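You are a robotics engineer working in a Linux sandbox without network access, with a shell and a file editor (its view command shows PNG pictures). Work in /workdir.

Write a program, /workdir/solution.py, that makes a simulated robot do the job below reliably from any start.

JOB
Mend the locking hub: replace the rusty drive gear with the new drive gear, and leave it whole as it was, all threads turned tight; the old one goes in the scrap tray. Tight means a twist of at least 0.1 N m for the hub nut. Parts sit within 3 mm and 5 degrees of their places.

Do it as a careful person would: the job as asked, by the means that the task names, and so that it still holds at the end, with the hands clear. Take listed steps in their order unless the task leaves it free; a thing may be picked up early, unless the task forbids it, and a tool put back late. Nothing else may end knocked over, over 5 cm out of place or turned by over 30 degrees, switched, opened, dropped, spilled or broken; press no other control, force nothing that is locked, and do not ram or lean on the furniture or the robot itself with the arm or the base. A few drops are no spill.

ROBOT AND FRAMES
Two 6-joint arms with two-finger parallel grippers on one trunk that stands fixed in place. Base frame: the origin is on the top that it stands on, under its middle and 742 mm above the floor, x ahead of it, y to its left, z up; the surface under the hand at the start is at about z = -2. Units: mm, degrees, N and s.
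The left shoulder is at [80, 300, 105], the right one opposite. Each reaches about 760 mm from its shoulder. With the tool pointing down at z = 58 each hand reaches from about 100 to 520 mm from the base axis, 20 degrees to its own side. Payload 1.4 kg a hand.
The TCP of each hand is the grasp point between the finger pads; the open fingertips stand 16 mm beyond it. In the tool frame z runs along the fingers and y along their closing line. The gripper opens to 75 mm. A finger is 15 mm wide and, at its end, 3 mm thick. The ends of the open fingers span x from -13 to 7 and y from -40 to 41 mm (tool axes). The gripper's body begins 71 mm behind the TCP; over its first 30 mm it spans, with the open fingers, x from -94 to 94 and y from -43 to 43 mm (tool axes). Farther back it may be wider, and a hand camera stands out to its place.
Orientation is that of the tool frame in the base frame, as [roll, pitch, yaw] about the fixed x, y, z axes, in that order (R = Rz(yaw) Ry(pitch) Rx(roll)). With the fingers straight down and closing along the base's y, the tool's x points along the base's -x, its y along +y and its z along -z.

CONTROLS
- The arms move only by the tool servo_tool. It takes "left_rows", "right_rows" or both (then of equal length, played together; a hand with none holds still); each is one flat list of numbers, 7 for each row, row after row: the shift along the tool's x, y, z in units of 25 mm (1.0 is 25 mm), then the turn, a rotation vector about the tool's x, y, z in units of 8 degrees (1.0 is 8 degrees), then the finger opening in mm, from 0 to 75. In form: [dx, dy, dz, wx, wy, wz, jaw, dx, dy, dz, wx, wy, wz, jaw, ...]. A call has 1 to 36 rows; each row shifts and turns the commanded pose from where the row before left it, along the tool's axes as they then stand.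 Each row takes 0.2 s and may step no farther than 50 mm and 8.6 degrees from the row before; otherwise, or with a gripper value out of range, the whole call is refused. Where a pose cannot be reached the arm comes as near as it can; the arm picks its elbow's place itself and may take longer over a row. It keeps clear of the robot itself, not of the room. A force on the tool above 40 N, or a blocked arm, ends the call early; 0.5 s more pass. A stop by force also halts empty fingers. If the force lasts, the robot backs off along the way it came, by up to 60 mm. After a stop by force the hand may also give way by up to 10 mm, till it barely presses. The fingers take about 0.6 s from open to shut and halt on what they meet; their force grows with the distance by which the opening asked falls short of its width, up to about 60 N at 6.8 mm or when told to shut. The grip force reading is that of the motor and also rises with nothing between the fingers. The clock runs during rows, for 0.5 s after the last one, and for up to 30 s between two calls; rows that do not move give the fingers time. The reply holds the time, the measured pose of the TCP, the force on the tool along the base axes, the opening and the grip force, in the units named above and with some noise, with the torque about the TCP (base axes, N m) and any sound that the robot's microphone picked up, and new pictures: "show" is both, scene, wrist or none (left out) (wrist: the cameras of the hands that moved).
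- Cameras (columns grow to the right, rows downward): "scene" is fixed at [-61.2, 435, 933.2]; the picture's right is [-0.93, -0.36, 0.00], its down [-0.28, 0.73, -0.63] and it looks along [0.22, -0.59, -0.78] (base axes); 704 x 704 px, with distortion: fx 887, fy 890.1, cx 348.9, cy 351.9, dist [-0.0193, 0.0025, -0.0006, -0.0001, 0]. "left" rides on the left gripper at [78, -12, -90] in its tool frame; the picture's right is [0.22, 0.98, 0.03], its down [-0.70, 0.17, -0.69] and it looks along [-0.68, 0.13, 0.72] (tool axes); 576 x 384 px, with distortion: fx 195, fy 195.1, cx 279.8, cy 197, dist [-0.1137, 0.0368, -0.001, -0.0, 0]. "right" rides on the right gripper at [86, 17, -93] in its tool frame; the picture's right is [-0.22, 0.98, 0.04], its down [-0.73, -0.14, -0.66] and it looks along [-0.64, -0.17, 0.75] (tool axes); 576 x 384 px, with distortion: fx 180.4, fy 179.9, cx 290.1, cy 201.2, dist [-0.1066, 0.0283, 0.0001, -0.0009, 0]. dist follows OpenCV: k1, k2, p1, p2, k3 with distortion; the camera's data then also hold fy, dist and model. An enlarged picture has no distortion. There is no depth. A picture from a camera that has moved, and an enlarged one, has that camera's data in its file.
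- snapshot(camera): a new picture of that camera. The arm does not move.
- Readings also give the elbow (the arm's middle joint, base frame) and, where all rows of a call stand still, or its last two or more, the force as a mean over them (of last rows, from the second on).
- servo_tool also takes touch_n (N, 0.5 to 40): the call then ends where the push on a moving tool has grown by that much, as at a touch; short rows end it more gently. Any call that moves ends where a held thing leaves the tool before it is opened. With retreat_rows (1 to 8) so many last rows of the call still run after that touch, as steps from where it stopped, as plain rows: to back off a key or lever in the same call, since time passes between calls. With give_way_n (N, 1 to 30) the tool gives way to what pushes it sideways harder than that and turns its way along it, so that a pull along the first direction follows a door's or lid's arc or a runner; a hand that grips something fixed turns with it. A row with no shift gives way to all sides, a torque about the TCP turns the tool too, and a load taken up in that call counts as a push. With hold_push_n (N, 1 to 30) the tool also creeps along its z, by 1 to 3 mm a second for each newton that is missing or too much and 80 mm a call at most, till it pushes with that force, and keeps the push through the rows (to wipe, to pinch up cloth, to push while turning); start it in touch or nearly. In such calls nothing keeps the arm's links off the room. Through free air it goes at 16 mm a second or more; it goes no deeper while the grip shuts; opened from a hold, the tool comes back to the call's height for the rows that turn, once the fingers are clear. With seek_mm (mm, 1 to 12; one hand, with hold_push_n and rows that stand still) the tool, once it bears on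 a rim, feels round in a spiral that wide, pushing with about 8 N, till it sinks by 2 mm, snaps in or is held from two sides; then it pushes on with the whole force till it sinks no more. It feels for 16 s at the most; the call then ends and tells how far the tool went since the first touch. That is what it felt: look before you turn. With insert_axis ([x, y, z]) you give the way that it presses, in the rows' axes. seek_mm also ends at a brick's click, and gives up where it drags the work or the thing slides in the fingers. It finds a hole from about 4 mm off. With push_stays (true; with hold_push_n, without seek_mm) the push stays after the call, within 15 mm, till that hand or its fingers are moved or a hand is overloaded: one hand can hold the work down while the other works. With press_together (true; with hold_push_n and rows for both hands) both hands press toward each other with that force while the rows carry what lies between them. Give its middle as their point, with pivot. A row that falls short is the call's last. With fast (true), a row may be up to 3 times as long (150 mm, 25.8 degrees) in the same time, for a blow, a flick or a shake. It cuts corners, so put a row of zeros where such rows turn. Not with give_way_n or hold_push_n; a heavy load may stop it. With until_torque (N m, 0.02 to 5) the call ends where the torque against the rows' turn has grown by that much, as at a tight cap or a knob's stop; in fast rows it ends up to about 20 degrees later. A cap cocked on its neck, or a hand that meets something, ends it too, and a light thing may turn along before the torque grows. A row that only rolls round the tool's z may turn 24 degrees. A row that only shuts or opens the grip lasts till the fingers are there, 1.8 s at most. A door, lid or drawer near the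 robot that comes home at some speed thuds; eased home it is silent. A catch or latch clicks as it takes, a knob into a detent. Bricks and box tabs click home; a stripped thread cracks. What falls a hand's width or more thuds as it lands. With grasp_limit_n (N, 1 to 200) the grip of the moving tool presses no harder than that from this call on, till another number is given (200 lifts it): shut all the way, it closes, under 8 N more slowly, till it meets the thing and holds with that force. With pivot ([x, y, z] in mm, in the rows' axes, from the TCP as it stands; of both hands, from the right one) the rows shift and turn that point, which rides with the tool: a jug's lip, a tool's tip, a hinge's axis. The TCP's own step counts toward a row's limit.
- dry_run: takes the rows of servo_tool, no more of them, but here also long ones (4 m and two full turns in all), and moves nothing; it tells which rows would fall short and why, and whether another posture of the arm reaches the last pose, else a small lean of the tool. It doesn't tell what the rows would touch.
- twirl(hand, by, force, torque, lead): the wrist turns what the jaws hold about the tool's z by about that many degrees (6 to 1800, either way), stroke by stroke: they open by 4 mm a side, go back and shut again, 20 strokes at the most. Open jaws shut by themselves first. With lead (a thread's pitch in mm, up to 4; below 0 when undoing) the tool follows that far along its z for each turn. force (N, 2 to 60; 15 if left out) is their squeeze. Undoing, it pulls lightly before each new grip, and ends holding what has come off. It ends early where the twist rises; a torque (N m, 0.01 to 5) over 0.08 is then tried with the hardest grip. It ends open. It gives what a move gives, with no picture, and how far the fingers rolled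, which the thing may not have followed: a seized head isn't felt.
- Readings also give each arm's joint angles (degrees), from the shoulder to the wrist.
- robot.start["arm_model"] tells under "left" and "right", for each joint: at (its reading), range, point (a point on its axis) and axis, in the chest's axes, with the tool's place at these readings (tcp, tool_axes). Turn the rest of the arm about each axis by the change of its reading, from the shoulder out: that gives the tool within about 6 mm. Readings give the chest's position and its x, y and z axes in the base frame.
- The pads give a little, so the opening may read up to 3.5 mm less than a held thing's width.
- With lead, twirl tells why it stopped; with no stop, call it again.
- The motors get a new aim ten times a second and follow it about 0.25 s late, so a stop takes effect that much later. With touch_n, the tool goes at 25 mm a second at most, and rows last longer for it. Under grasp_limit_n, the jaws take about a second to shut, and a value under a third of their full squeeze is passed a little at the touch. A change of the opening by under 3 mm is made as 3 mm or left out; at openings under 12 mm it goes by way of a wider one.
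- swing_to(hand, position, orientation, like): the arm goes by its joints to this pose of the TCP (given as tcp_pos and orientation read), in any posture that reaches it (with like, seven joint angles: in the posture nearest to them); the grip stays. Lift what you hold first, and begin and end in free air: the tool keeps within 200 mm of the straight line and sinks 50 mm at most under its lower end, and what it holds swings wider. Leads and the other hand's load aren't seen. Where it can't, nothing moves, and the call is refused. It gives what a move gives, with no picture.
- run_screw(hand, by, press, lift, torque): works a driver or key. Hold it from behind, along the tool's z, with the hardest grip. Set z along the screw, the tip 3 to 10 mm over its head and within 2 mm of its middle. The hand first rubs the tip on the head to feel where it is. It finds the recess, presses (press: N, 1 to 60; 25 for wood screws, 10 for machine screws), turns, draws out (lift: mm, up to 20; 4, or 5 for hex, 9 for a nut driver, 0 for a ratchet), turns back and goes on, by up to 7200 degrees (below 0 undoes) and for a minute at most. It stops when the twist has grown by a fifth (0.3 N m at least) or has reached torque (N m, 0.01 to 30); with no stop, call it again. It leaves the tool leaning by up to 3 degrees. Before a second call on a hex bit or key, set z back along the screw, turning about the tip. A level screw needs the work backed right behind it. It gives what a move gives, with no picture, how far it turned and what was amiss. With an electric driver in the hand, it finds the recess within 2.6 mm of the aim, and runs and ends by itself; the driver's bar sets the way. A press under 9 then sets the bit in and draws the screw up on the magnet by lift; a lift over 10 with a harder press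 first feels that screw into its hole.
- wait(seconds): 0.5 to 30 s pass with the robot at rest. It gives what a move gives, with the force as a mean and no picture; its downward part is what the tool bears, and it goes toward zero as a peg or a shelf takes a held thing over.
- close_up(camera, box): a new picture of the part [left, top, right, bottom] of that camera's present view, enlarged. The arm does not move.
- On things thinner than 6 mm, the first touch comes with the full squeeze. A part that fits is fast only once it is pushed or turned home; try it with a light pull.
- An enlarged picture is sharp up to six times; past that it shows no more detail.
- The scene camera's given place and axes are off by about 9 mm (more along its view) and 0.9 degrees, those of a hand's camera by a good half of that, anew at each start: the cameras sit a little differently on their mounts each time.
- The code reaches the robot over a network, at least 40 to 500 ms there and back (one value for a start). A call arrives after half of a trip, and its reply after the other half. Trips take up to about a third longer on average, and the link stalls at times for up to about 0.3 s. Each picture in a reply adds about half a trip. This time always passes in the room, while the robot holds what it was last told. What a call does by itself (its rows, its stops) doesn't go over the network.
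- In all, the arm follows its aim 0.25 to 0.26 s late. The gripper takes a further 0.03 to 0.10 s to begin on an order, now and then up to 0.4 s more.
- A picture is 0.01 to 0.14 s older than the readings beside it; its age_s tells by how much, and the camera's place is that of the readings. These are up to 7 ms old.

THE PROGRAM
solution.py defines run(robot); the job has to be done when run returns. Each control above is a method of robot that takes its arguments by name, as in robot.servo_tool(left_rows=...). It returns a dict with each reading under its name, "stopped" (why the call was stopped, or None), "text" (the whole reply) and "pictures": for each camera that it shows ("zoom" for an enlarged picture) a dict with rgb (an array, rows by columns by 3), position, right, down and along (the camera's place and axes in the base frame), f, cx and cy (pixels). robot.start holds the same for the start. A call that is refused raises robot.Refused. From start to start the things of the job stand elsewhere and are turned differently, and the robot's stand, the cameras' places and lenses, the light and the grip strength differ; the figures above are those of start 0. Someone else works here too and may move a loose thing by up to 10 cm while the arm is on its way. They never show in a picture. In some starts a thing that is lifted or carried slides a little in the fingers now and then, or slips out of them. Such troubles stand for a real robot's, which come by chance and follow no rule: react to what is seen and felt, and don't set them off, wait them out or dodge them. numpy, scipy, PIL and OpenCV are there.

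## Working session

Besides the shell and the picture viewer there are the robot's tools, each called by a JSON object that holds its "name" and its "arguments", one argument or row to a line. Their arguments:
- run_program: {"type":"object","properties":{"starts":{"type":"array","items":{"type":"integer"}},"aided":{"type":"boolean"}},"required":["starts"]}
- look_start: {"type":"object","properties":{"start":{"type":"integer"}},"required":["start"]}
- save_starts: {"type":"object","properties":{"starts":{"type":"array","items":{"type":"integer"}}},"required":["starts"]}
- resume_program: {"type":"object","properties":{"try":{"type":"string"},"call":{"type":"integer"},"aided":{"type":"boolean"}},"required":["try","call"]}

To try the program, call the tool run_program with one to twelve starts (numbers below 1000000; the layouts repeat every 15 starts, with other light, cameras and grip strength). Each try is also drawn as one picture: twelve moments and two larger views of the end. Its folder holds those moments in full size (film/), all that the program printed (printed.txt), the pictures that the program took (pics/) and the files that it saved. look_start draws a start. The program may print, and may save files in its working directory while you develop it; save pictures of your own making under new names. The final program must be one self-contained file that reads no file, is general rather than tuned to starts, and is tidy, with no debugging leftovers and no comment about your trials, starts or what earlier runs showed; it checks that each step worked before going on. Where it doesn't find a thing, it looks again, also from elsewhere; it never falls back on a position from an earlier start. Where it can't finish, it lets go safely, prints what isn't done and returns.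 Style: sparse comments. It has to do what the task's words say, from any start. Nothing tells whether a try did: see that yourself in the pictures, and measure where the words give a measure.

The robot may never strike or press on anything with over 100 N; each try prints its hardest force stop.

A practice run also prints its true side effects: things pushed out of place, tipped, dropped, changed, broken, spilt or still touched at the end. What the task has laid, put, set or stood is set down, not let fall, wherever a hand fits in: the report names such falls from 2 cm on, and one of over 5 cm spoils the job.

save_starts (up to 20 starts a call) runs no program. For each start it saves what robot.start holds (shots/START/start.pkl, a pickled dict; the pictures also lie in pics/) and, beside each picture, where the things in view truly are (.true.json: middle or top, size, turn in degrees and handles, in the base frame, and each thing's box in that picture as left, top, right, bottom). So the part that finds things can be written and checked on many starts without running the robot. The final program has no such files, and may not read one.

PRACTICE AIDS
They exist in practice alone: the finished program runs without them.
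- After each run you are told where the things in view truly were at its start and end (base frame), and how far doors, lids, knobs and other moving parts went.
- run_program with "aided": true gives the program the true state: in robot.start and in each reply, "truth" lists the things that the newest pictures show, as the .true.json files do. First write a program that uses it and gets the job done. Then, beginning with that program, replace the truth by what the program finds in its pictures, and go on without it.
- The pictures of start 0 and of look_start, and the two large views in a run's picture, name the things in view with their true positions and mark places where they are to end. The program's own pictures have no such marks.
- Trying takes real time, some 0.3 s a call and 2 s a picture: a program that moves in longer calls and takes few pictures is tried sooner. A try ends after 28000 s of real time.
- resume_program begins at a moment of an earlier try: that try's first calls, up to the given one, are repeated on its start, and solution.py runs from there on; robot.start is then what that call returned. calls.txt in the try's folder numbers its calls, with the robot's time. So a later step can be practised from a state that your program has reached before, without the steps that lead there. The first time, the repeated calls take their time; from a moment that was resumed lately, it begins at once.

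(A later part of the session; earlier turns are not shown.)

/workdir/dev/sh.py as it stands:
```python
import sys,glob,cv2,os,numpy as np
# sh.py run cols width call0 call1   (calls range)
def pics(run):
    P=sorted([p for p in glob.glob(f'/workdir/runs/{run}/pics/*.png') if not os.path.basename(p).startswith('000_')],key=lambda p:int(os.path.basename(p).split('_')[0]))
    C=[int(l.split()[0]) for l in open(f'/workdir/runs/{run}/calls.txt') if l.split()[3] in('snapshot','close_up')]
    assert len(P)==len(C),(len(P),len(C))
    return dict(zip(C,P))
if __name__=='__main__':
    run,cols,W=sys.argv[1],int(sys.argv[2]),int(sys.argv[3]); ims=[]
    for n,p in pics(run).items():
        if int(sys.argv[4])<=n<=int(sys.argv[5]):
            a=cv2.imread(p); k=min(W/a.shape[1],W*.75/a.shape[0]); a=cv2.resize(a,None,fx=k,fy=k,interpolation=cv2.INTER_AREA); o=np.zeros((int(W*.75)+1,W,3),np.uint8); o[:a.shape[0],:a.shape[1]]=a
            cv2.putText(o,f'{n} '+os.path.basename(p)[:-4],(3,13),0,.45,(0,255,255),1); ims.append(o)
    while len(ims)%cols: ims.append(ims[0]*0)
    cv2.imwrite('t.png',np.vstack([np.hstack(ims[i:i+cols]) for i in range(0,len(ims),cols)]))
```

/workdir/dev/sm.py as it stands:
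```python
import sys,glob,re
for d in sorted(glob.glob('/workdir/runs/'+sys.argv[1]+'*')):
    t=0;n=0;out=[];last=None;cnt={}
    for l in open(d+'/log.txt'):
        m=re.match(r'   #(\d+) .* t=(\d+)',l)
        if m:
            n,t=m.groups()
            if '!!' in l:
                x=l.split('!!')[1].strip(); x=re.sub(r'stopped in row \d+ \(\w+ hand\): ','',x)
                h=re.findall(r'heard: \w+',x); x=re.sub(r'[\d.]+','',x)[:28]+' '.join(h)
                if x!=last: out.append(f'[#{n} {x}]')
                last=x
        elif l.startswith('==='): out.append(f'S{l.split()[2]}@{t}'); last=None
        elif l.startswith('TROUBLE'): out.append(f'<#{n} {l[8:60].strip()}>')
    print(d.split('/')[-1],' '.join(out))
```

View /workdir/dev/t1.png

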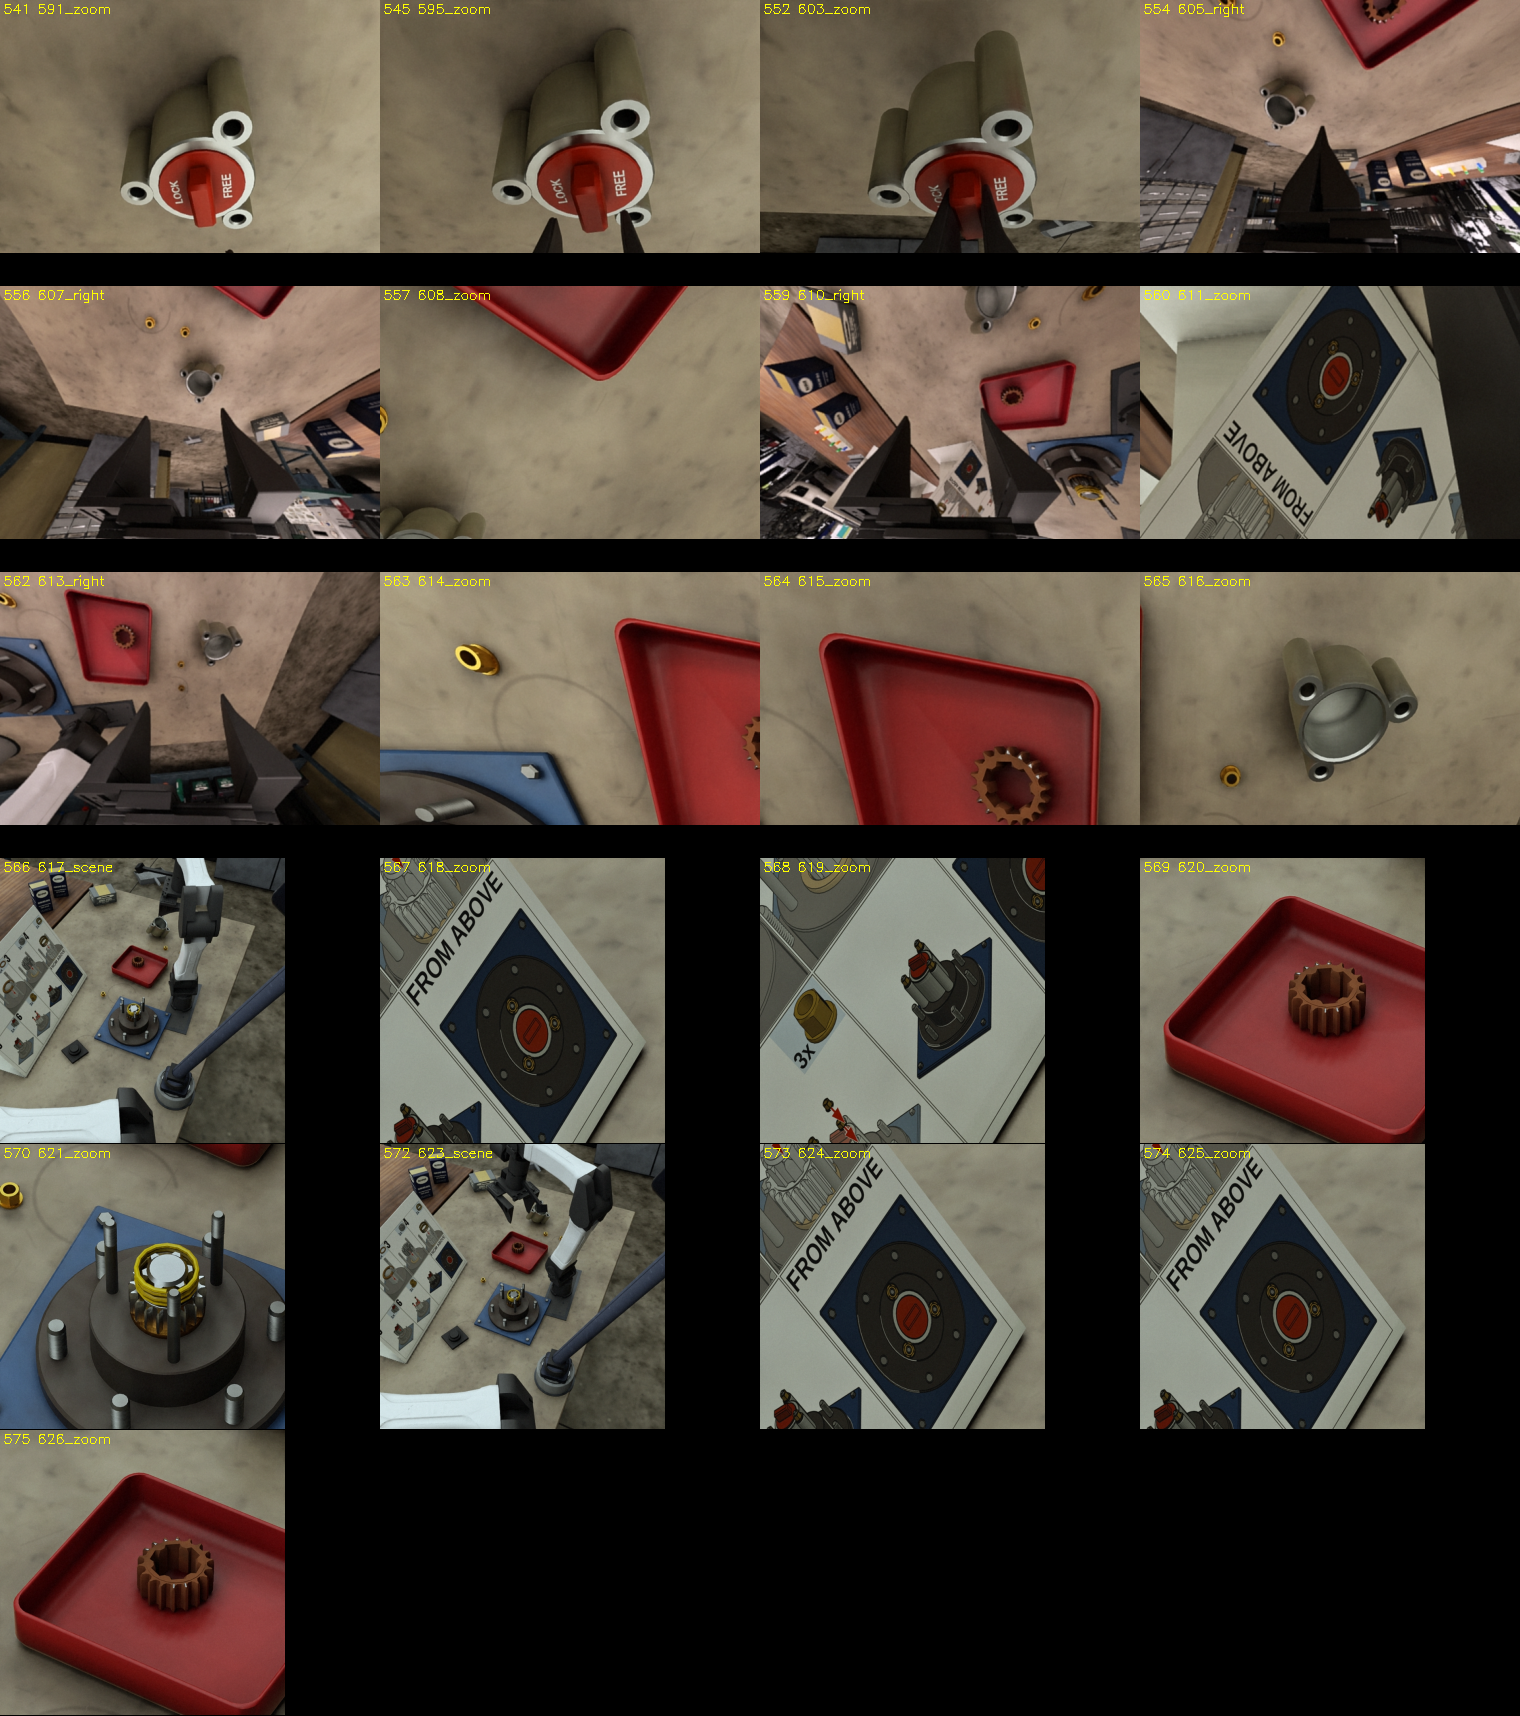

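View /workdir/dev/t.png

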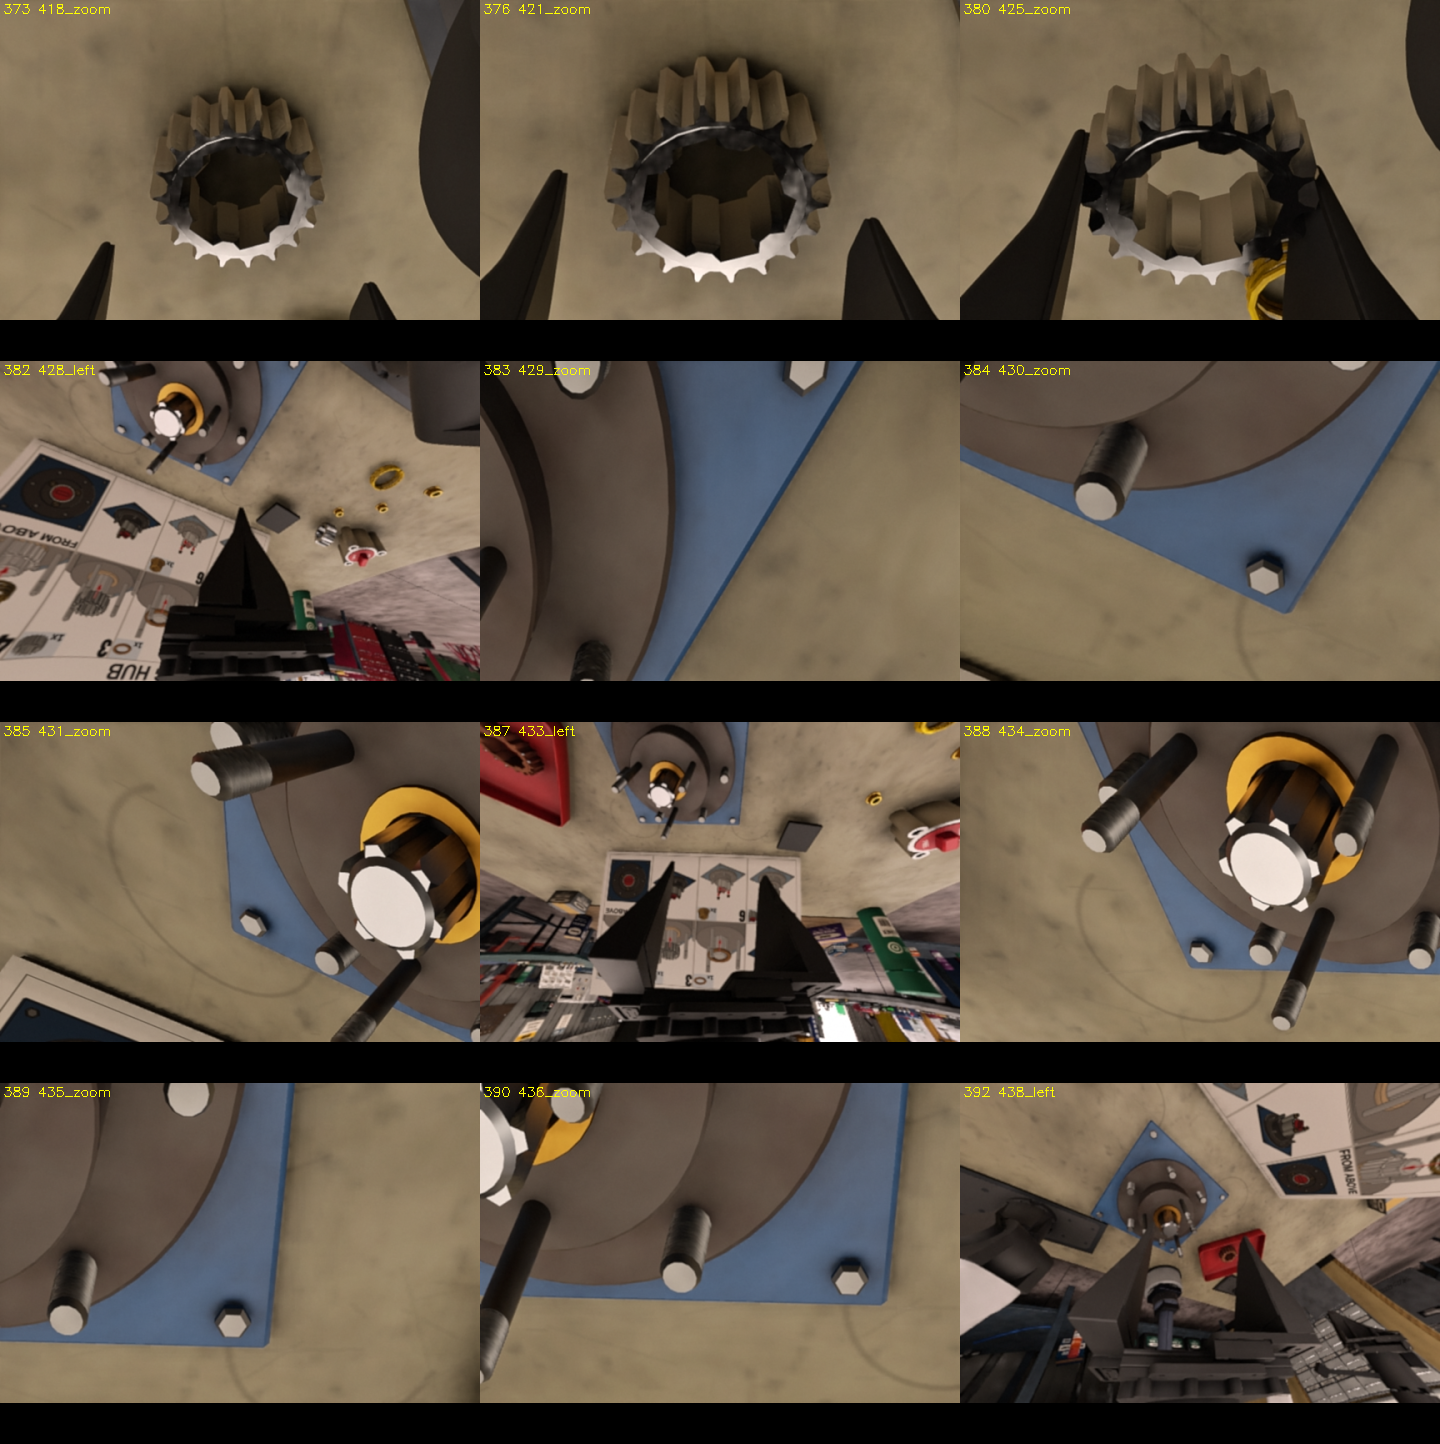

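```bash
cd /workdir/dev; cat src/a_vision.py; cat c11.py; cat ../runs/049_start4005/pics/616_zoom.json
```

```text
"""Mends the locking hub: swaps the rusty drive gear for the new one and closes the hub again.

The arms read their own pose only roughly, so all fine work is steered by edge models of the
hub, its parts and the fingers, which are fitted to enlarged pictures of the hand cameras.
Lengths are in mm and angles in degrees; poses are 4x4 matrices.
"""
from collections import namedtuple
from itertools import chain, product

import cv2
import numpy as np
from numpy.linalg import inv, norm
from scipy.optimize import least_squares
from scipy.spatial.transform import Rotation

RNG = np.random.default_rng(0)


# ---------------------------------------------------------------- geometry

def frame(p=(0, 0, 0), w=(0, 0, 0)):
    T = np.eye(4)
    T[:3, :3] = cv2.Rodrigues(np.radians(np.asarray(w, float)))[0]
    T[:3, 3] = p
    return T


def step(x):
    return frame(x[:3], x[3:6])


def gap(A, B):
    """Shift and turn that lead from pose A to pose B, in A's axes."""
    D = inv(A) @ B
    return np.r_[D[:3, 3], Rotation.from_matrix(D[:3, :3]).as_rotvec(degrees=True)]


def apply(T, P):
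    return np.asarray(P, float) @ T[:3, :3].T + T[:3, 3]


def carried(poses, balls):
    """Balls (x, y, z, r) as they ride with each of a stack of poses."""
    middles = balls[:, :3] @ poses[:, :3, :3].swapaxes(1, 2) + poses[:, None, :3, 3]
    return np.concatenate([middles, 0 * middles[..., :1] + balls[:, 3:]], -1)


def raised(T, dz):
    return frame((0, 0, dz)) @ T


def unit(v):
    return v / (norm(v, axis=-1, keepdims=True) + 1e-12)


def spin(angle):
    return frame(w=(0, 0, angle))


def polar(r, angle):
    return r * np.array([np.cos(np.radians(angle)), np.sin(np.radians(angle))])


def bearing(v):
    return np.degrees(np.arctan2(v[1], v[0]))


def wrap(angle, period=360):
    return (angle + period / 2) % period - period / 2


def tilt(T):
    return np.degrees(np.arccos(np.clip(T[2, 2], -1, 1)))


# ---------------------------------------------------------------- pictures

ANY, BLUE, RED, GOLD, YELLOW, DARK, BRIGHT = range(7)


def tones(rgb):
    r, g, b = np.moveaxis(rgb, -1, 0)
    light = np.log(r + g + b + 40) / 3
    warm = .6 * g + .4 * r
    return np.stack([light, (.7 * b + .3 * g - r) / (b + r + 20), (r - g) / (r + g + 20),
                     (warm - b) / (warm + b + 20), (g - b) / (g + b + 120), -light, light], -1)


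class View:
    def __init__(self, pic):
        self.rgb = np.ascontiguousarray(pic["rgb"])
        self.img = cv2.GaussianBlur(self.rgb.astype(np.float32), (0, 0), 0.7)
        self.size = np.array(self.rgb.shape[1::-1])
        self.f = np.array([pic["f"], pic.get("fy", pic["f"])])
        self.c = np.array([pic["cx"], pic["cy"]])
        self.dist = np.array(pic.get("dist", np.zeros(5)), float)
        self.told = frame(pic["position"])
        axes = np.array([pic["right"], pic["down"], pic["along"]]).T
        self.told[:3, :3] = Rotation.from_matrix(axes).as_matrix()
        self.pose = self.told
        self.open, self.known_slopes = np.ones(self.rgb.shape[:2], np.uint8), {}

    def project(self, P):
        z = np.maximum(P[..., 2], 1e-3)
        x, y = P[..., 0] / z, P[..., 1] / z
        k1, k2, p1, p2 = self.dist[:4]
        r2 = np.minimum(x * x + y * y, .45 * (self.size / self.f) @ (self.size / self.f))
        g = 1 + k1 * r2 + k2 * r2 * r2 + 2 * p1 * np.clip(y, -3, 3) + 2 * p2 * np.clip(x, -3, 3)
        return np.stack([x * g + p2 * r2, y * g + p1 * r2], -1) * self.f + self.c

    def pixels(self, points):
        return self.project(apply(inv(self.pose), points))

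    def ground(self, uv, z):
        """Where the rays through these pixels meet the level z."""
        want = (np.asarray(uv, float) - self.c) / self.f
        P = np.concatenate([want, np.ones(want.shape[:-1] + (1,))], -1)
        for _ in range(12):
            r2 = (P[..., :2] ** 2).sum(-1, keepdims=True)
            slope = np.maximum(1 + 3 * self.dist[0] * r2 + 5 * self.dist[1] * r2 * r2, .8)
            P[..., :2] += (want - (self.project(P) - self.c) / self.f) / slope
        rays, eye = P @ self.pose[:3, :3].T, self.pose[:3, 3]
        return eye + rays * (z - eye[2]) / np.minimum(rays[..., 2:], -1e-3)

    def box(self, P):
        """The part of the picture that holds these points (camera frame), or None."""
        uv = self.project(P[P[:, 2] > 10])
        if not len(uv):
            return None
        low, high = np.clip([uv.min(0) - 6, uv.max(0) + 6], 0, self.size)
        return [int(x) for x in (*low, *high)] if min(high - low) >= 16 else None

    def sample(self, uv, img=None):
        m = np.clip(uv, -1e4, 1e4).astype(np.float32)
        return cv2.remap(self.img if img is None else img, m[..., 0], m[..., 1],
                         cv2.INTER_LINEAR, borderMode=cv2.BORDER_REPLICATE)

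    def shows(self, uv):
        inside = ((uv > 3) & (uv < self.size - 4)).all(-1)
        at = np.clip(uv, 0, self.size - 1).round().astype(int)
        return inside & (self.open[at[..., 1], at[..., 0]] > 0)

    def cover(self, P, margin=4):
        """Marks the hull of these points (camera frame) as hiding what lies behind it."""
        hull = cv2.convexHull(np.clip(self.project(P), -8000, 8000).astype(np.int32))
        cv2.fillConvexPoly(self.open, hull, 0)
        cv2.polylines(self.open, [hull], True, 0, 2 * margin)

    def only_golden(self):
        """Hides all but the yellow and golden patches with their surroundings."""
        g, b = self.img[..., 1], self.img[..., 2]
        hue = (g - b) / (g + b + 20)
        self.open &= cv2.dilate((hue > max(.25, np.median(hue) + .17)).astype(np.uint8), np.ones((11, 11)))

    def normals(self, T, E):
        P = apply(T, E[:, :3])
        uv = self.project(P)
        t = unit(self.project(P + .05 * E[:, 3:6] @ T[:3, :3].T) - uv)
        return uv, np.c_[t[:, 1], -t[:, 0]]

    def edges(self, uv, n, tone, reach):
        """For each half pixel of each search line: the nearest edge's offset and its worth."""
        o = np.arange(-reach - 2.5, reach + 2.6, .5)
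        line = uv[:, None] + o[None, :, None] * n[:, None]
        t = np.c_[-n[:, 1], n[:, 0]][:, None]
        c = sum(self.sample(line + k * t) for k in (-1.3, 0, 1.3)) / 3
        g = norm(c[:, 6:-2] - c[:, 2:-6], axis=2)
        before, here, after = g[:, :-2], g[:, 1:-1], g[:, 2:]
        contrast = here / np.sqrt(c[:, 5:-5].mean(2) + 30)
        worth = contrast ** 2 / (contrast ** 2 + 1.5)
        hue = np.take_along_axis(tones(c), tone[:, None, None], 2)[..., 0]
        agrees = np.clip((hue[:, 10:] - hue[:, :-10]) / .1, 0, 1)
        worth *= np.where(tone[:, None] == ANY, 1, agrees) * ((here >= before) & (here > after))
        worth *= self.shows(line[:, 5:-5]) & (worth > .2)
        place = o[5:-5] + np.clip(.25 * (before - after) / np.minimum(before - 2 * here + after, -1e-6), -.5, .5)
        k = np.arange(worth.shape[1])
        low = np.maximum.accumulate(np.where(worth > 0, k, -9999), 1)
        high = np.minimum.accumulate(np.where(worth > 0, k, 9999)[:, ::-1], 1)[:, ::-1]
        near = np.clip(np.where(k - low < high - k, low, high), 0, k[-1])
        return np.take_along_axis(place, near, 1), np.take_along_axis(worth, near, 1)

    def slopes(self, shrink):
        """For each tone, the way in which it grows, in a picture that is smaller by that factor."""
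        if shrink in self.known_slopes:
            return self.known_slopes[shrink]
        small = lambda img: cv2.resize(img, None, fx=1 / shrink, fy=1 / shrink, interpolation=cv2.INTER_AREA)
        du, dv = np.gradient(tones(cv2.GaussianBlur(small(self.img), (0, 0), 1)), axis=(1, 0))
        gain = small(self.open)[..., None] / np.sqrt(du * du + dv * dv + .025 ** 2)
        slopes = np.stack([(d * gain).astype(np.float16) for d in (du, dv)], -1)
        slopes[[0, -1]] = slopes[:, [0, -1]] = 0
        return self.known_slopes.setdefault(shrink, slopes)

    def bare(self, points):
        """Which pixels show bare table: the large, even patches of the commonest colour at these points."""
        logs = np.log(cv2.GaussianBlur(self.img, (0, 0), 1.2) + 6)
        hue, light = logs @ [[1, .5], [-1, .5], [0, -1]], logs.mean(2)
        uv = self.pixels(points[norm(points - self.pose[:3, 3], axis=1) < 3 * self.pose[2, 3]])
        u, v = uv[self.shows(uv)].astype(int).T
        if len(u) < 20:
            return 0 * self.open
        hues, lights = (x[v, u][::len(u) // 600 + 1] for x in (hue, light))
        alike = norm(hues[:, None] - hues, axis=2) < .045
        table = alike[np.argmax(alike @ (np.exp(lights) * np.clip(hues[:, 1], .02, .2)))]
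        off = norm((hue - np.median(hues[table], 0)) / (.06, .085), axis=2)
        mask = ((off < 1) & (np.hypot(*np.gradient(light)) < .06)).astype(np.uint8)
        holes = cv2.connectedComponents(1 - mask)[1]
        mask[np.bincount(holes.ravel())[holes] < 40] = 1
        mask = cv2.morphologyEx(mask * self.open, cv2.MORPH_OPEN, np.ones((5, 5)))
        patch = cv2.connectedComponents(mask)[1]
        area, offs, sums = (np.bincount(patch.ravel(), x.ravel()) for x in (mask, off, light))
        sure = (area > 800) & (np.bincount(patch[v, u], minlength=len(area)) > 10)
        return mask * (sure & (offs < .65 * area) & (sums > (np.median(lights[table]) - .35) * area))[patch]


Fit = namedtuple("Fit", "share pose")


def ranked(fits):
    return sorted(fits, key=lambda fit: -fit.share)


def best(fits):
    return ranked(fits)[0]


def search_lines(shots, T, spread):
    lines = []
    for view, model in shots:
        M = inv(view.pose) @ T
        E = model(inv(M)[:3, 3])
        uv, n = view.normals(M, E)
        seen = view.shows(uv)
        if seen.any():
            E, uv, n = E[seen], uv[seen], n[seen]
            J = np.stack([((view.project(apply(M @ step(d), E[:, :3])) - uv) * n).sum(1)
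                          for d in 1e-3 * np.eye(6)], 1) * 1e3
            lines.append((view, E, uv, n, J))
    if sum(len(line[1]) for line in lines) < 12:
        return None
    J = np.vstack([line[4] for line in lines])
    reach = int(np.clip(3 * np.percentile(norm(J @ spread, axis=1), 90), 5, 70))
    found = [view.edges(uv, n, E[:, 7].astype(int), reach) for view, E, uv, n, _ in lines]
    place, worth = (np.vstack(x) for x in zip(*found))
    return J, place, worth, np.concatenate([line[1][:, 6] for line in lines]), reach


def align(shots, guess, doubt, tries=60):
    """Fits an object's pose to shots (view, edge model), and tells what share of its edges was found.

    doubt is how far the guess may be off along and about each of the object's axes. Many starting
    poses each settle on the edges nearest to them, and the one that explains most edges wins.
    """
    doubt = np.asarray(doubt, float)
    T = guess
    for width, count in ((1, tries), (.4, tries // 2), (.15, tries // 3), (0, 1)):
        lines = search_lines(shots, T, np.diag(doubt * width))
        if lines is None:
            return Fit(0., guess)
        J, place, worth, weight, reach = lines
        rows, JJ = np.arange(len(J)), (J[:, :, None] * J[:, None]).reshape(len(J), 36)
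        home = gap(T, guess)
        scale = width * np.linspace(0, 1.3, max(count, 1))[:, None]
        X = RNG.normal(size=(len(scale), 6)) * doubt * scale
        blur = np.maximum(1, width * np.median(norm(J * doubt, axis=1)) * RNG.uniform(.1, .8, scale.shape))
        for cooled in np.r_[np.linspace(0, 1, 8), 1, 1]:
            sigma = blur ** (1 - cooled) * .8 ** cooled
            at = X @ J.T
            k = np.clip(np.round(2 * (at + reach)).astype(int), 0, 4 * reach)
            target, value = place[rows, k], worth[rows, k] * weight
            w = value / (1 + ((target - at) / sigma) ** 2) ** 2 / sigma ** 2
            info = (w @ JJ).reshape(-1, 6, 6)
            X = np.linalg.solve(info + np.diag(doubt ** -2), ((w * target) @ J + home / doubt ** 2)[..., None])[..., 0]
        support = (value * np.exp(-.5 * ((target - X @ J.T) / .8) ** 2)).sum(1)
        winner = np.argmax(support - .5 * (((X - home) / doubt) ** 2).sum(1))
        T = T @ step(X[winner])
    return Fit(support[winner] / max(weight.sum(), 50), T)


def scan(view, model, guesses, reach, pitch, count=5):
    """Slides each guess over a level grid; returns the best few placements."""
    to_camera = inv(view.pose)
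    ticks = pitch * np.arange(-np.ceil(reach / pitch), np.ceil(reach / pitch) + 1)
    shifts = np.stack([*np.meshgrid(ticks, ticks), 0 * ticks + 0 * ticks[:, None]], -1).reshape(-1, 3)
    shrink = np.clip(.55 * pitch * view.f[0] / max(apply(to_camera, guesses[0][:3, 3])[2], 50), 1, 16)
    shrink = 2 ** (round(3 * np.log2(shrink)) / 3)
    slopes, found = view.slopes(shrink), []
    for guess in guesses:
        M = to_camera @ guess
        E = model(inv(M)[:3, 3])
        E = E[np.linspace(0, len(E) - 1, min(len(E), 150)).astype(int)]
        n, tone = view.normals(M, E)[1], E[:, 7].astype(int)
        uv = view.project(apply(M, E[:, :3]) + (shifts @ to_camera[:3, :3].T)[:, None])
        at = np.clip((uv + .5) / shrink, 0, np.array(slopes.shape[1::-1]) - 1).astype(int)
        slope = slopes[at[..., 1], at[..., 0], tone]
        across, along = (slope * n).sum(-1), (slope * n[:, ::-1] * (1, -1)).sum(-1)
        score = (across * np.where(tone == ANY, across, abs(across)) - along ** 2 / 2) @ E[:, 6] / E[:, 6].sum()
        peaks = np.flatnonzero(score >= cv2.dilate(score.reshape(len(ticks), -1), np.ones((3, 3))).ravel())
        found += [Fit(score[i], frame(shifts[i]) @ guess) for i in peaks[np.argsort(-score[peaks])[:count]]]
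    return ranked(found)[:count]


# ---------------------------------------------------------------- edge models
# An edge sample is a point, its tangent, a weight and the tone on its inner (left) side.

BACKWARDS = [1, 1, 1, -1, -1, -1]


def stroke(points, n):
    """n samples on each leg of a polyline."""
    V = np.asarray(points, float)
    legs = np.diff(V, axis=0)
    P = V[:-1, None] + legs[:, None] * ((np.arange(n) + .5) / n)[:, None]
    return np.c_[P.reshape(-1, 3), np.repeat(unit(legs), n, 0)]


def ring(r, z, n, c=(0, 0)):
    a = (np.arange(n) + .5) * 2 * np.pi / n
    return np.c_[c[0] + r * np.cos(a), c[1] + r * np.sin(a), 0 * a + z, -np.sin(a), np.cos(a), 0 * a]


def polygon(r, z, sides, n, c=(0, 0), phase=0):
    """A regular polygon whose sides lie r from its middle."""
    x, y = polar(r / np.cos(np.pi / sides), phase + (np.arange(sides + 1) - .5) * 360 / sides)
    return stroke(np.c_[c[0] + x, c[1] + y, 0 * x + z], n)


def oblong(a, b, z, n):
    return stroke([[a, -b, z], [a, b, z], [-a, b, z], [-a, -b, z], [a, -b, z]], n)


def star(flank, z, count, n):
    """A loop of equal teeth, from the points (distance out, half width) of one flank."""
    tooth = [(r, -w, z) for r, w in flank] + [(r, w, z) for r, w in flank[::-1]]
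    V = np.vstack([apply(spin(i * 360 / count), tooth) for i in range(count)])
    return stroke(np.r_[V, V[:1]], n)


def outline(loop, profile, eye):
    """Level parts of the silhouette of a convex stack of loops, given from the bottom up as (r, z)."""
    E = [loop(r, z) for r, z in profile]
    out = np.c_[E[0][:, 4], -E[0][:, 3]]
    faces = [np.full(len(out), eye[2] < profile[0][1])]
    for i, e in enumerate(E):
        dr, dz = np.subtract(profile[i + 1], profile[i]) if i + 1 < len(E) else (-1, 0)
        d = eye - e[:, :3]
        faces.append((d[:, :2] * out).sum(1) * dz - d[:, 2] * dr > 0)
    return np.vstack([e[faces[i] != faces[i + 1]] * (1 if eye[2] > e[0, 2] else BACKWARDS) for i, e in enumerate(E)])


def flanks(r, z0, z1, n, eye, c=(0, 0)):
    """The two upright silhouette lines of a cylinder."""
    d = eye[:2] - c
    half = np.degrees(np.arccos(min(r / (norm(d) + 1e-9), 1)))
    a, b = c + polar(r, bearing(d) + half), c + polar(r, bearing(d) - half)
    return np.vstack([stroke([[*a, z0], [*a, z1]], n), stroke([[*b, z1], [*b, z0]], n)])


def mark(E, tone=ANY, weight=1.):
    return np.c_[E, np.full(len(E), weight), np.full(len(E), tone)]


def drum(r, z0, z1, tone):
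    """A rough model: the silhouette of an upright cylinder."""
    return lambda eye: mark(np.r_[outline(lambda r, z: ring(r, z, 28), [(r, z0), (r, z1)], eye),
                                  flanks(r, z0, z1, 2, eye)], tone)


def unhidden(parts, eye, posts):
    """Drops the samples that lie behind upright cylinders (x, y, r, z0, z1)."""
    E = np.vstack(parts)
    d = eye - E[:, :3]
    dz = np.where(abs(d[:, 2]) < 1e-6, 1e-6, d[:, 2])
    keep = np.ones(len(E), bool)
    for x, y, r, z0, z1 in posts:
        ta, tb = (z0 - E[:, 2]) / dz, (z1 - E[:, 2]) / dz
        t0, t1 = np.maximum(np.minimum(ta, tb), 0), np.minimum(np.maximum(ta, tb), 1)
        q = E[:, :2] - (x, y)
        t = np.clip(-(q * d[:, :2]).sum(1) / ((d[:, :2] ** 2).sum(1) + 1e-9), t0, t1)
        keep &= (t1 <= t0) | (norm(q + t[:, None] * d[:, :2], axis=1) >= r)
    return E[keep]


def skyline(E, eye, posts):
    """Keeps the samples that have none of these cylinders behind their outer side."""
    E = np.r_[E, E * BACKWARDS]
    outside = E[:, :3] + 2 * unit(np.cross(E[:, 3:], eye - E[:, :3]))
    return unhidden([np.c_[2 * outside - eye, E]], eye, posts)[:, 3:]


def thinned(E, eye, pitch):
    """Thins out samples that crowd together as the eye sees them."""
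    return E[np.sort(np.unique(np.round(unit(E[:, :3] - eye) * norm(eye) / pitch), axis=0, return_index=True)[1])]


def scaled(model, s, **options):
    return lambda eye: model(eye / s, **options) * [s, s, s, 1, 1, 1, 1, 1]

from dv import *
rows=[]
for run in ('045_start124','045_start127','045_start131'):
    t=state(run,5).cap
    for k in kept(run,'dis cap'):
        if k['share']<.33: continue
        f=recognise_cap(k['v'],t,k['guess'])
        tr=[t for t in k['truth'] if t['name']=='hub cap']; mid=apply(f.pose,(0,0,34))
        wrong=not tr or norm(mid-tr[0]['centre'])>35 or abs(tilt(f.pose)-tr[0]['tilt'])>8
        rows.append((wrong,f.share))
print(np.sort([s for w,s in rows if w])); print(np.sort([s for w,s in rows if not w]))
{"position": [274.9, -495.7, 307.5], "right": [-0.0009, -0.9941, 0.1085], "down": [-0.8582, 0.0565, 0.5101], "along": [-0.5133, -0.0926, -0.8533], "f": 598.4, "cx": 135.3, "cy": 468.0, "age_s": 0.035}
```

```bash
cd /workdir/dev; ./mk None 11
```

```text
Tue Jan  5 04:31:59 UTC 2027
```

{"name": "run_program", "arguments": {
  "starts": [4005],
  "aided": true
}}

```text
start 4005: the program ran to its end; ended at 939 s after 593 calls; force stops 0; side effects: none; picture: runs/050_start4005/film.png
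truly, at the start (base frame, mm): new drive gear middle [131.0, -8.0, 8.0], turned -134.0 degrees; hub cap middle [184.0, -167.0, 83.0], turned -95.0 degrees; hub nut middle [211.0, -169.0, 106.0], turned -41.0 degrees; hub nut middle [161.0, -134.0, 105.0], turned -137.0 degrees; hub nut middle [156.0, -195.0, 105.0], turned -49.0 degrees; scrap top [239.0, -418.0, 2.0], turned -100.0 degrees; brake cleaner can middle [576.0, 336.0, 91.0], turned -70.0 degrees; leaflet middle [492.0, -107.0, 128.0], turned -90.0 degrees; scrap tray middle [239.0, -418.0, 13.0], turned -100.0 degrees; washer rest middle [306.0, -22.0, 10.0], turned -119.0 degrees; oxygen sensor box middle [787.0, 283.0, 27.0], turned 107.0 degrees
truly, at the end (base frame, mm): new drive gear middle [176.0, -166.0, 64.0], turned 116.0 degrees; hub cap middle [184.0, -167.0, 83.0], turned -95.0 degrees; hub nut middle [123.0, -538.0, 3.0], turned -165.0 degrees; hub nut middle [315.0, -252.0, 3.0], turned 51.0 degrees; hub nut middle [65.0, -551.0, 3.0], turned 61.0 degrees; washer rest middle [306.0, -22.0, 10.0], turned -119.0 degrees; scrap tray middle [239.0, -418.0, 13.0], turned -100.0 degrees; leaflet middle [492.0, -107.0, 128.0], turned -90.0 degrees; brake cleaner can cap middle [576.0, 336.0, 179.0], turned -70.0 degrees; brake cleaner can middle [576.0, 336.0, 91.0], turned -70.0 degrees
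```

```bash
cd /workdir/dev; python3 sm.py 050 | sed -E 's/ \[#[0-9]+ the torque grew by the amoun\]//g; s/ S[0-9]+@[0-9]+//g' | cut -c1-420; sed -n '/step 10 begins/,$p' ../runs/050_start4005/log.txt | grep -v '^   #' | cut -c1-200; grep -n '!!' ../runs/050_start4005/log.txt | cut -c1-300
```

```text
050_start4005
=== step 10 begins after call 542 cpu 46 rss 265
inspect cap right 0.57 [-0.88  2.18 -0.05  0.27 -0.24  0.21]
inspect cap right 0.54 [ 0.51 -0.28  0.26 -0.02  0.06 -0.04]
picked cap 10.9 11.44
inspect cap right 0.6 [-0.    0.77  0.46  0.28  0.04  0.13]
behold right 0.91 0.88 [-0.57  2.65  0.38  0.41 -0.08  0.05]
inspect cap right 0.59 [ 0.09  0.24 -0.05  0.16 -0.07 -0.2 ]
over seat [ 0.62 -4.12 63.65 -1.12  0.19 -0.34] ('T', [184.0, -170.0, 146.0], -95.0, 1)
behold right 0.91 0.89 [-0.    0.55  0.13  0.05  0.05  0.03]
inspect cap right 0.57 [-0.08 -0.08  0.02 -0.05  0.1  -0.01]
over seat [-1.23 -1.19 64.81 -0.14  0.28  0.14] ('T', [183.0, -168.0, 148.0], -94.0, 1)
behold right 0.92 0.9 [ 0.44 -0.79 -0.15 -0.12 -0.03 -0.15]
inspect cap right 0.58 [-0.15 -0.08  0.02 -0.04  0.13  0.14]
over seat [-0.32 -0.29 62.91 -0.15  0.16  0.33] ('T', [184.0, -167.0, 146.0], -94.0, 0)
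lowered 0.06
behold right 0.86 0.82 [ 0.06  0.16  0.42 -0.07 -0.11  0.02]
inspect cap right 0.54 [-0.08 -0.17  0.07  0.09  0.1   0.07]
seated [-0.08 -0.17  0.07  0.09  0.1   0.07] ('T', [184.0, -167.0, 83.0], -95.0, 0)
=== step 11 begins after call 593 cpu 50 rss 265
```

```bash
cd /workdir/runs; awk '$2>1000' 049_start4005/calls.txt | awk '{c=substr($4,2,1); if(c=="e")printf " %s",$1; else printf "%s", c}' | fold -w 220 | head -30
```

```text
ll 580nllll 586 587l 589n 591n 593nlnlll 600nlll 605nll 609nllll 615 616 617lnl 621nll 625nl 628nlllnlll 637nlll 642nll 646nlll 651nlll 656nlll 661nll 665nlll 670 671nll 675nll 679nllll 685nllll 691nll 695nll 699 700 701
l 703nll 707nl 710nlnllll 718nllll 724nll 728nlll 733nlll 738nlll 743nll 747nlll 752 753nll 757nll 761nllll 767nllll 773nll 777nll 781 782 783l 785nll 789nll 793nlnllll 801nlll 806nll 810nlll 815nlll 820nlll 825nll 829nl
ll 834 835nll 839nll 843nllll 849nlll 854nll 858nlll 863 864 865l 867nll 871nl 874nlnllll 882nllll 888nll 892nlll 897nllll 903nlll 908nll 912nlll 917 918nll 922nll 926nllll 932nlll 937nll 941nlll 946 947 948l 950nll 954n
 956nlnllll 964nllll 970nll 974nlll 979nll 983nlll 988nlll 993nll 997 998nll 1002nll 1006nllll 1012nlll 1017nll 1021nll 1025
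```

```bash
cd /workdir/dev; python3 sh.py 049_start4005 4 380 576 597; awk '$1>574 && $1<596' ../runs/049_start4005/calls.txt | tr '\n' ' '
```

```text
575 987.3 s close_up 576 995.8 s servo_tool 577 995.8 s snapshot 578 1014.0 s close_up 579 1016.2 s close_up 580 1021.4 s servo_tool 581 1021.4 s snapshot 582 1040.3 s close_up 583 1042.2 s close_up 584 1044.5 s close_up 585 1046.4 s close_up 586 1052.6 s servo_tool 587 1062.6 s servo_tool 588 1062.6 s close_up 589 1076.4 s servo_tool 590 1076.4 s snapshot 591 1081.6 s servo_tool 592 1081.6 s snapshot 593 1086.5 s servo_tool 594 1086.6 s snapshot 595 1086.8 s close_up 
```

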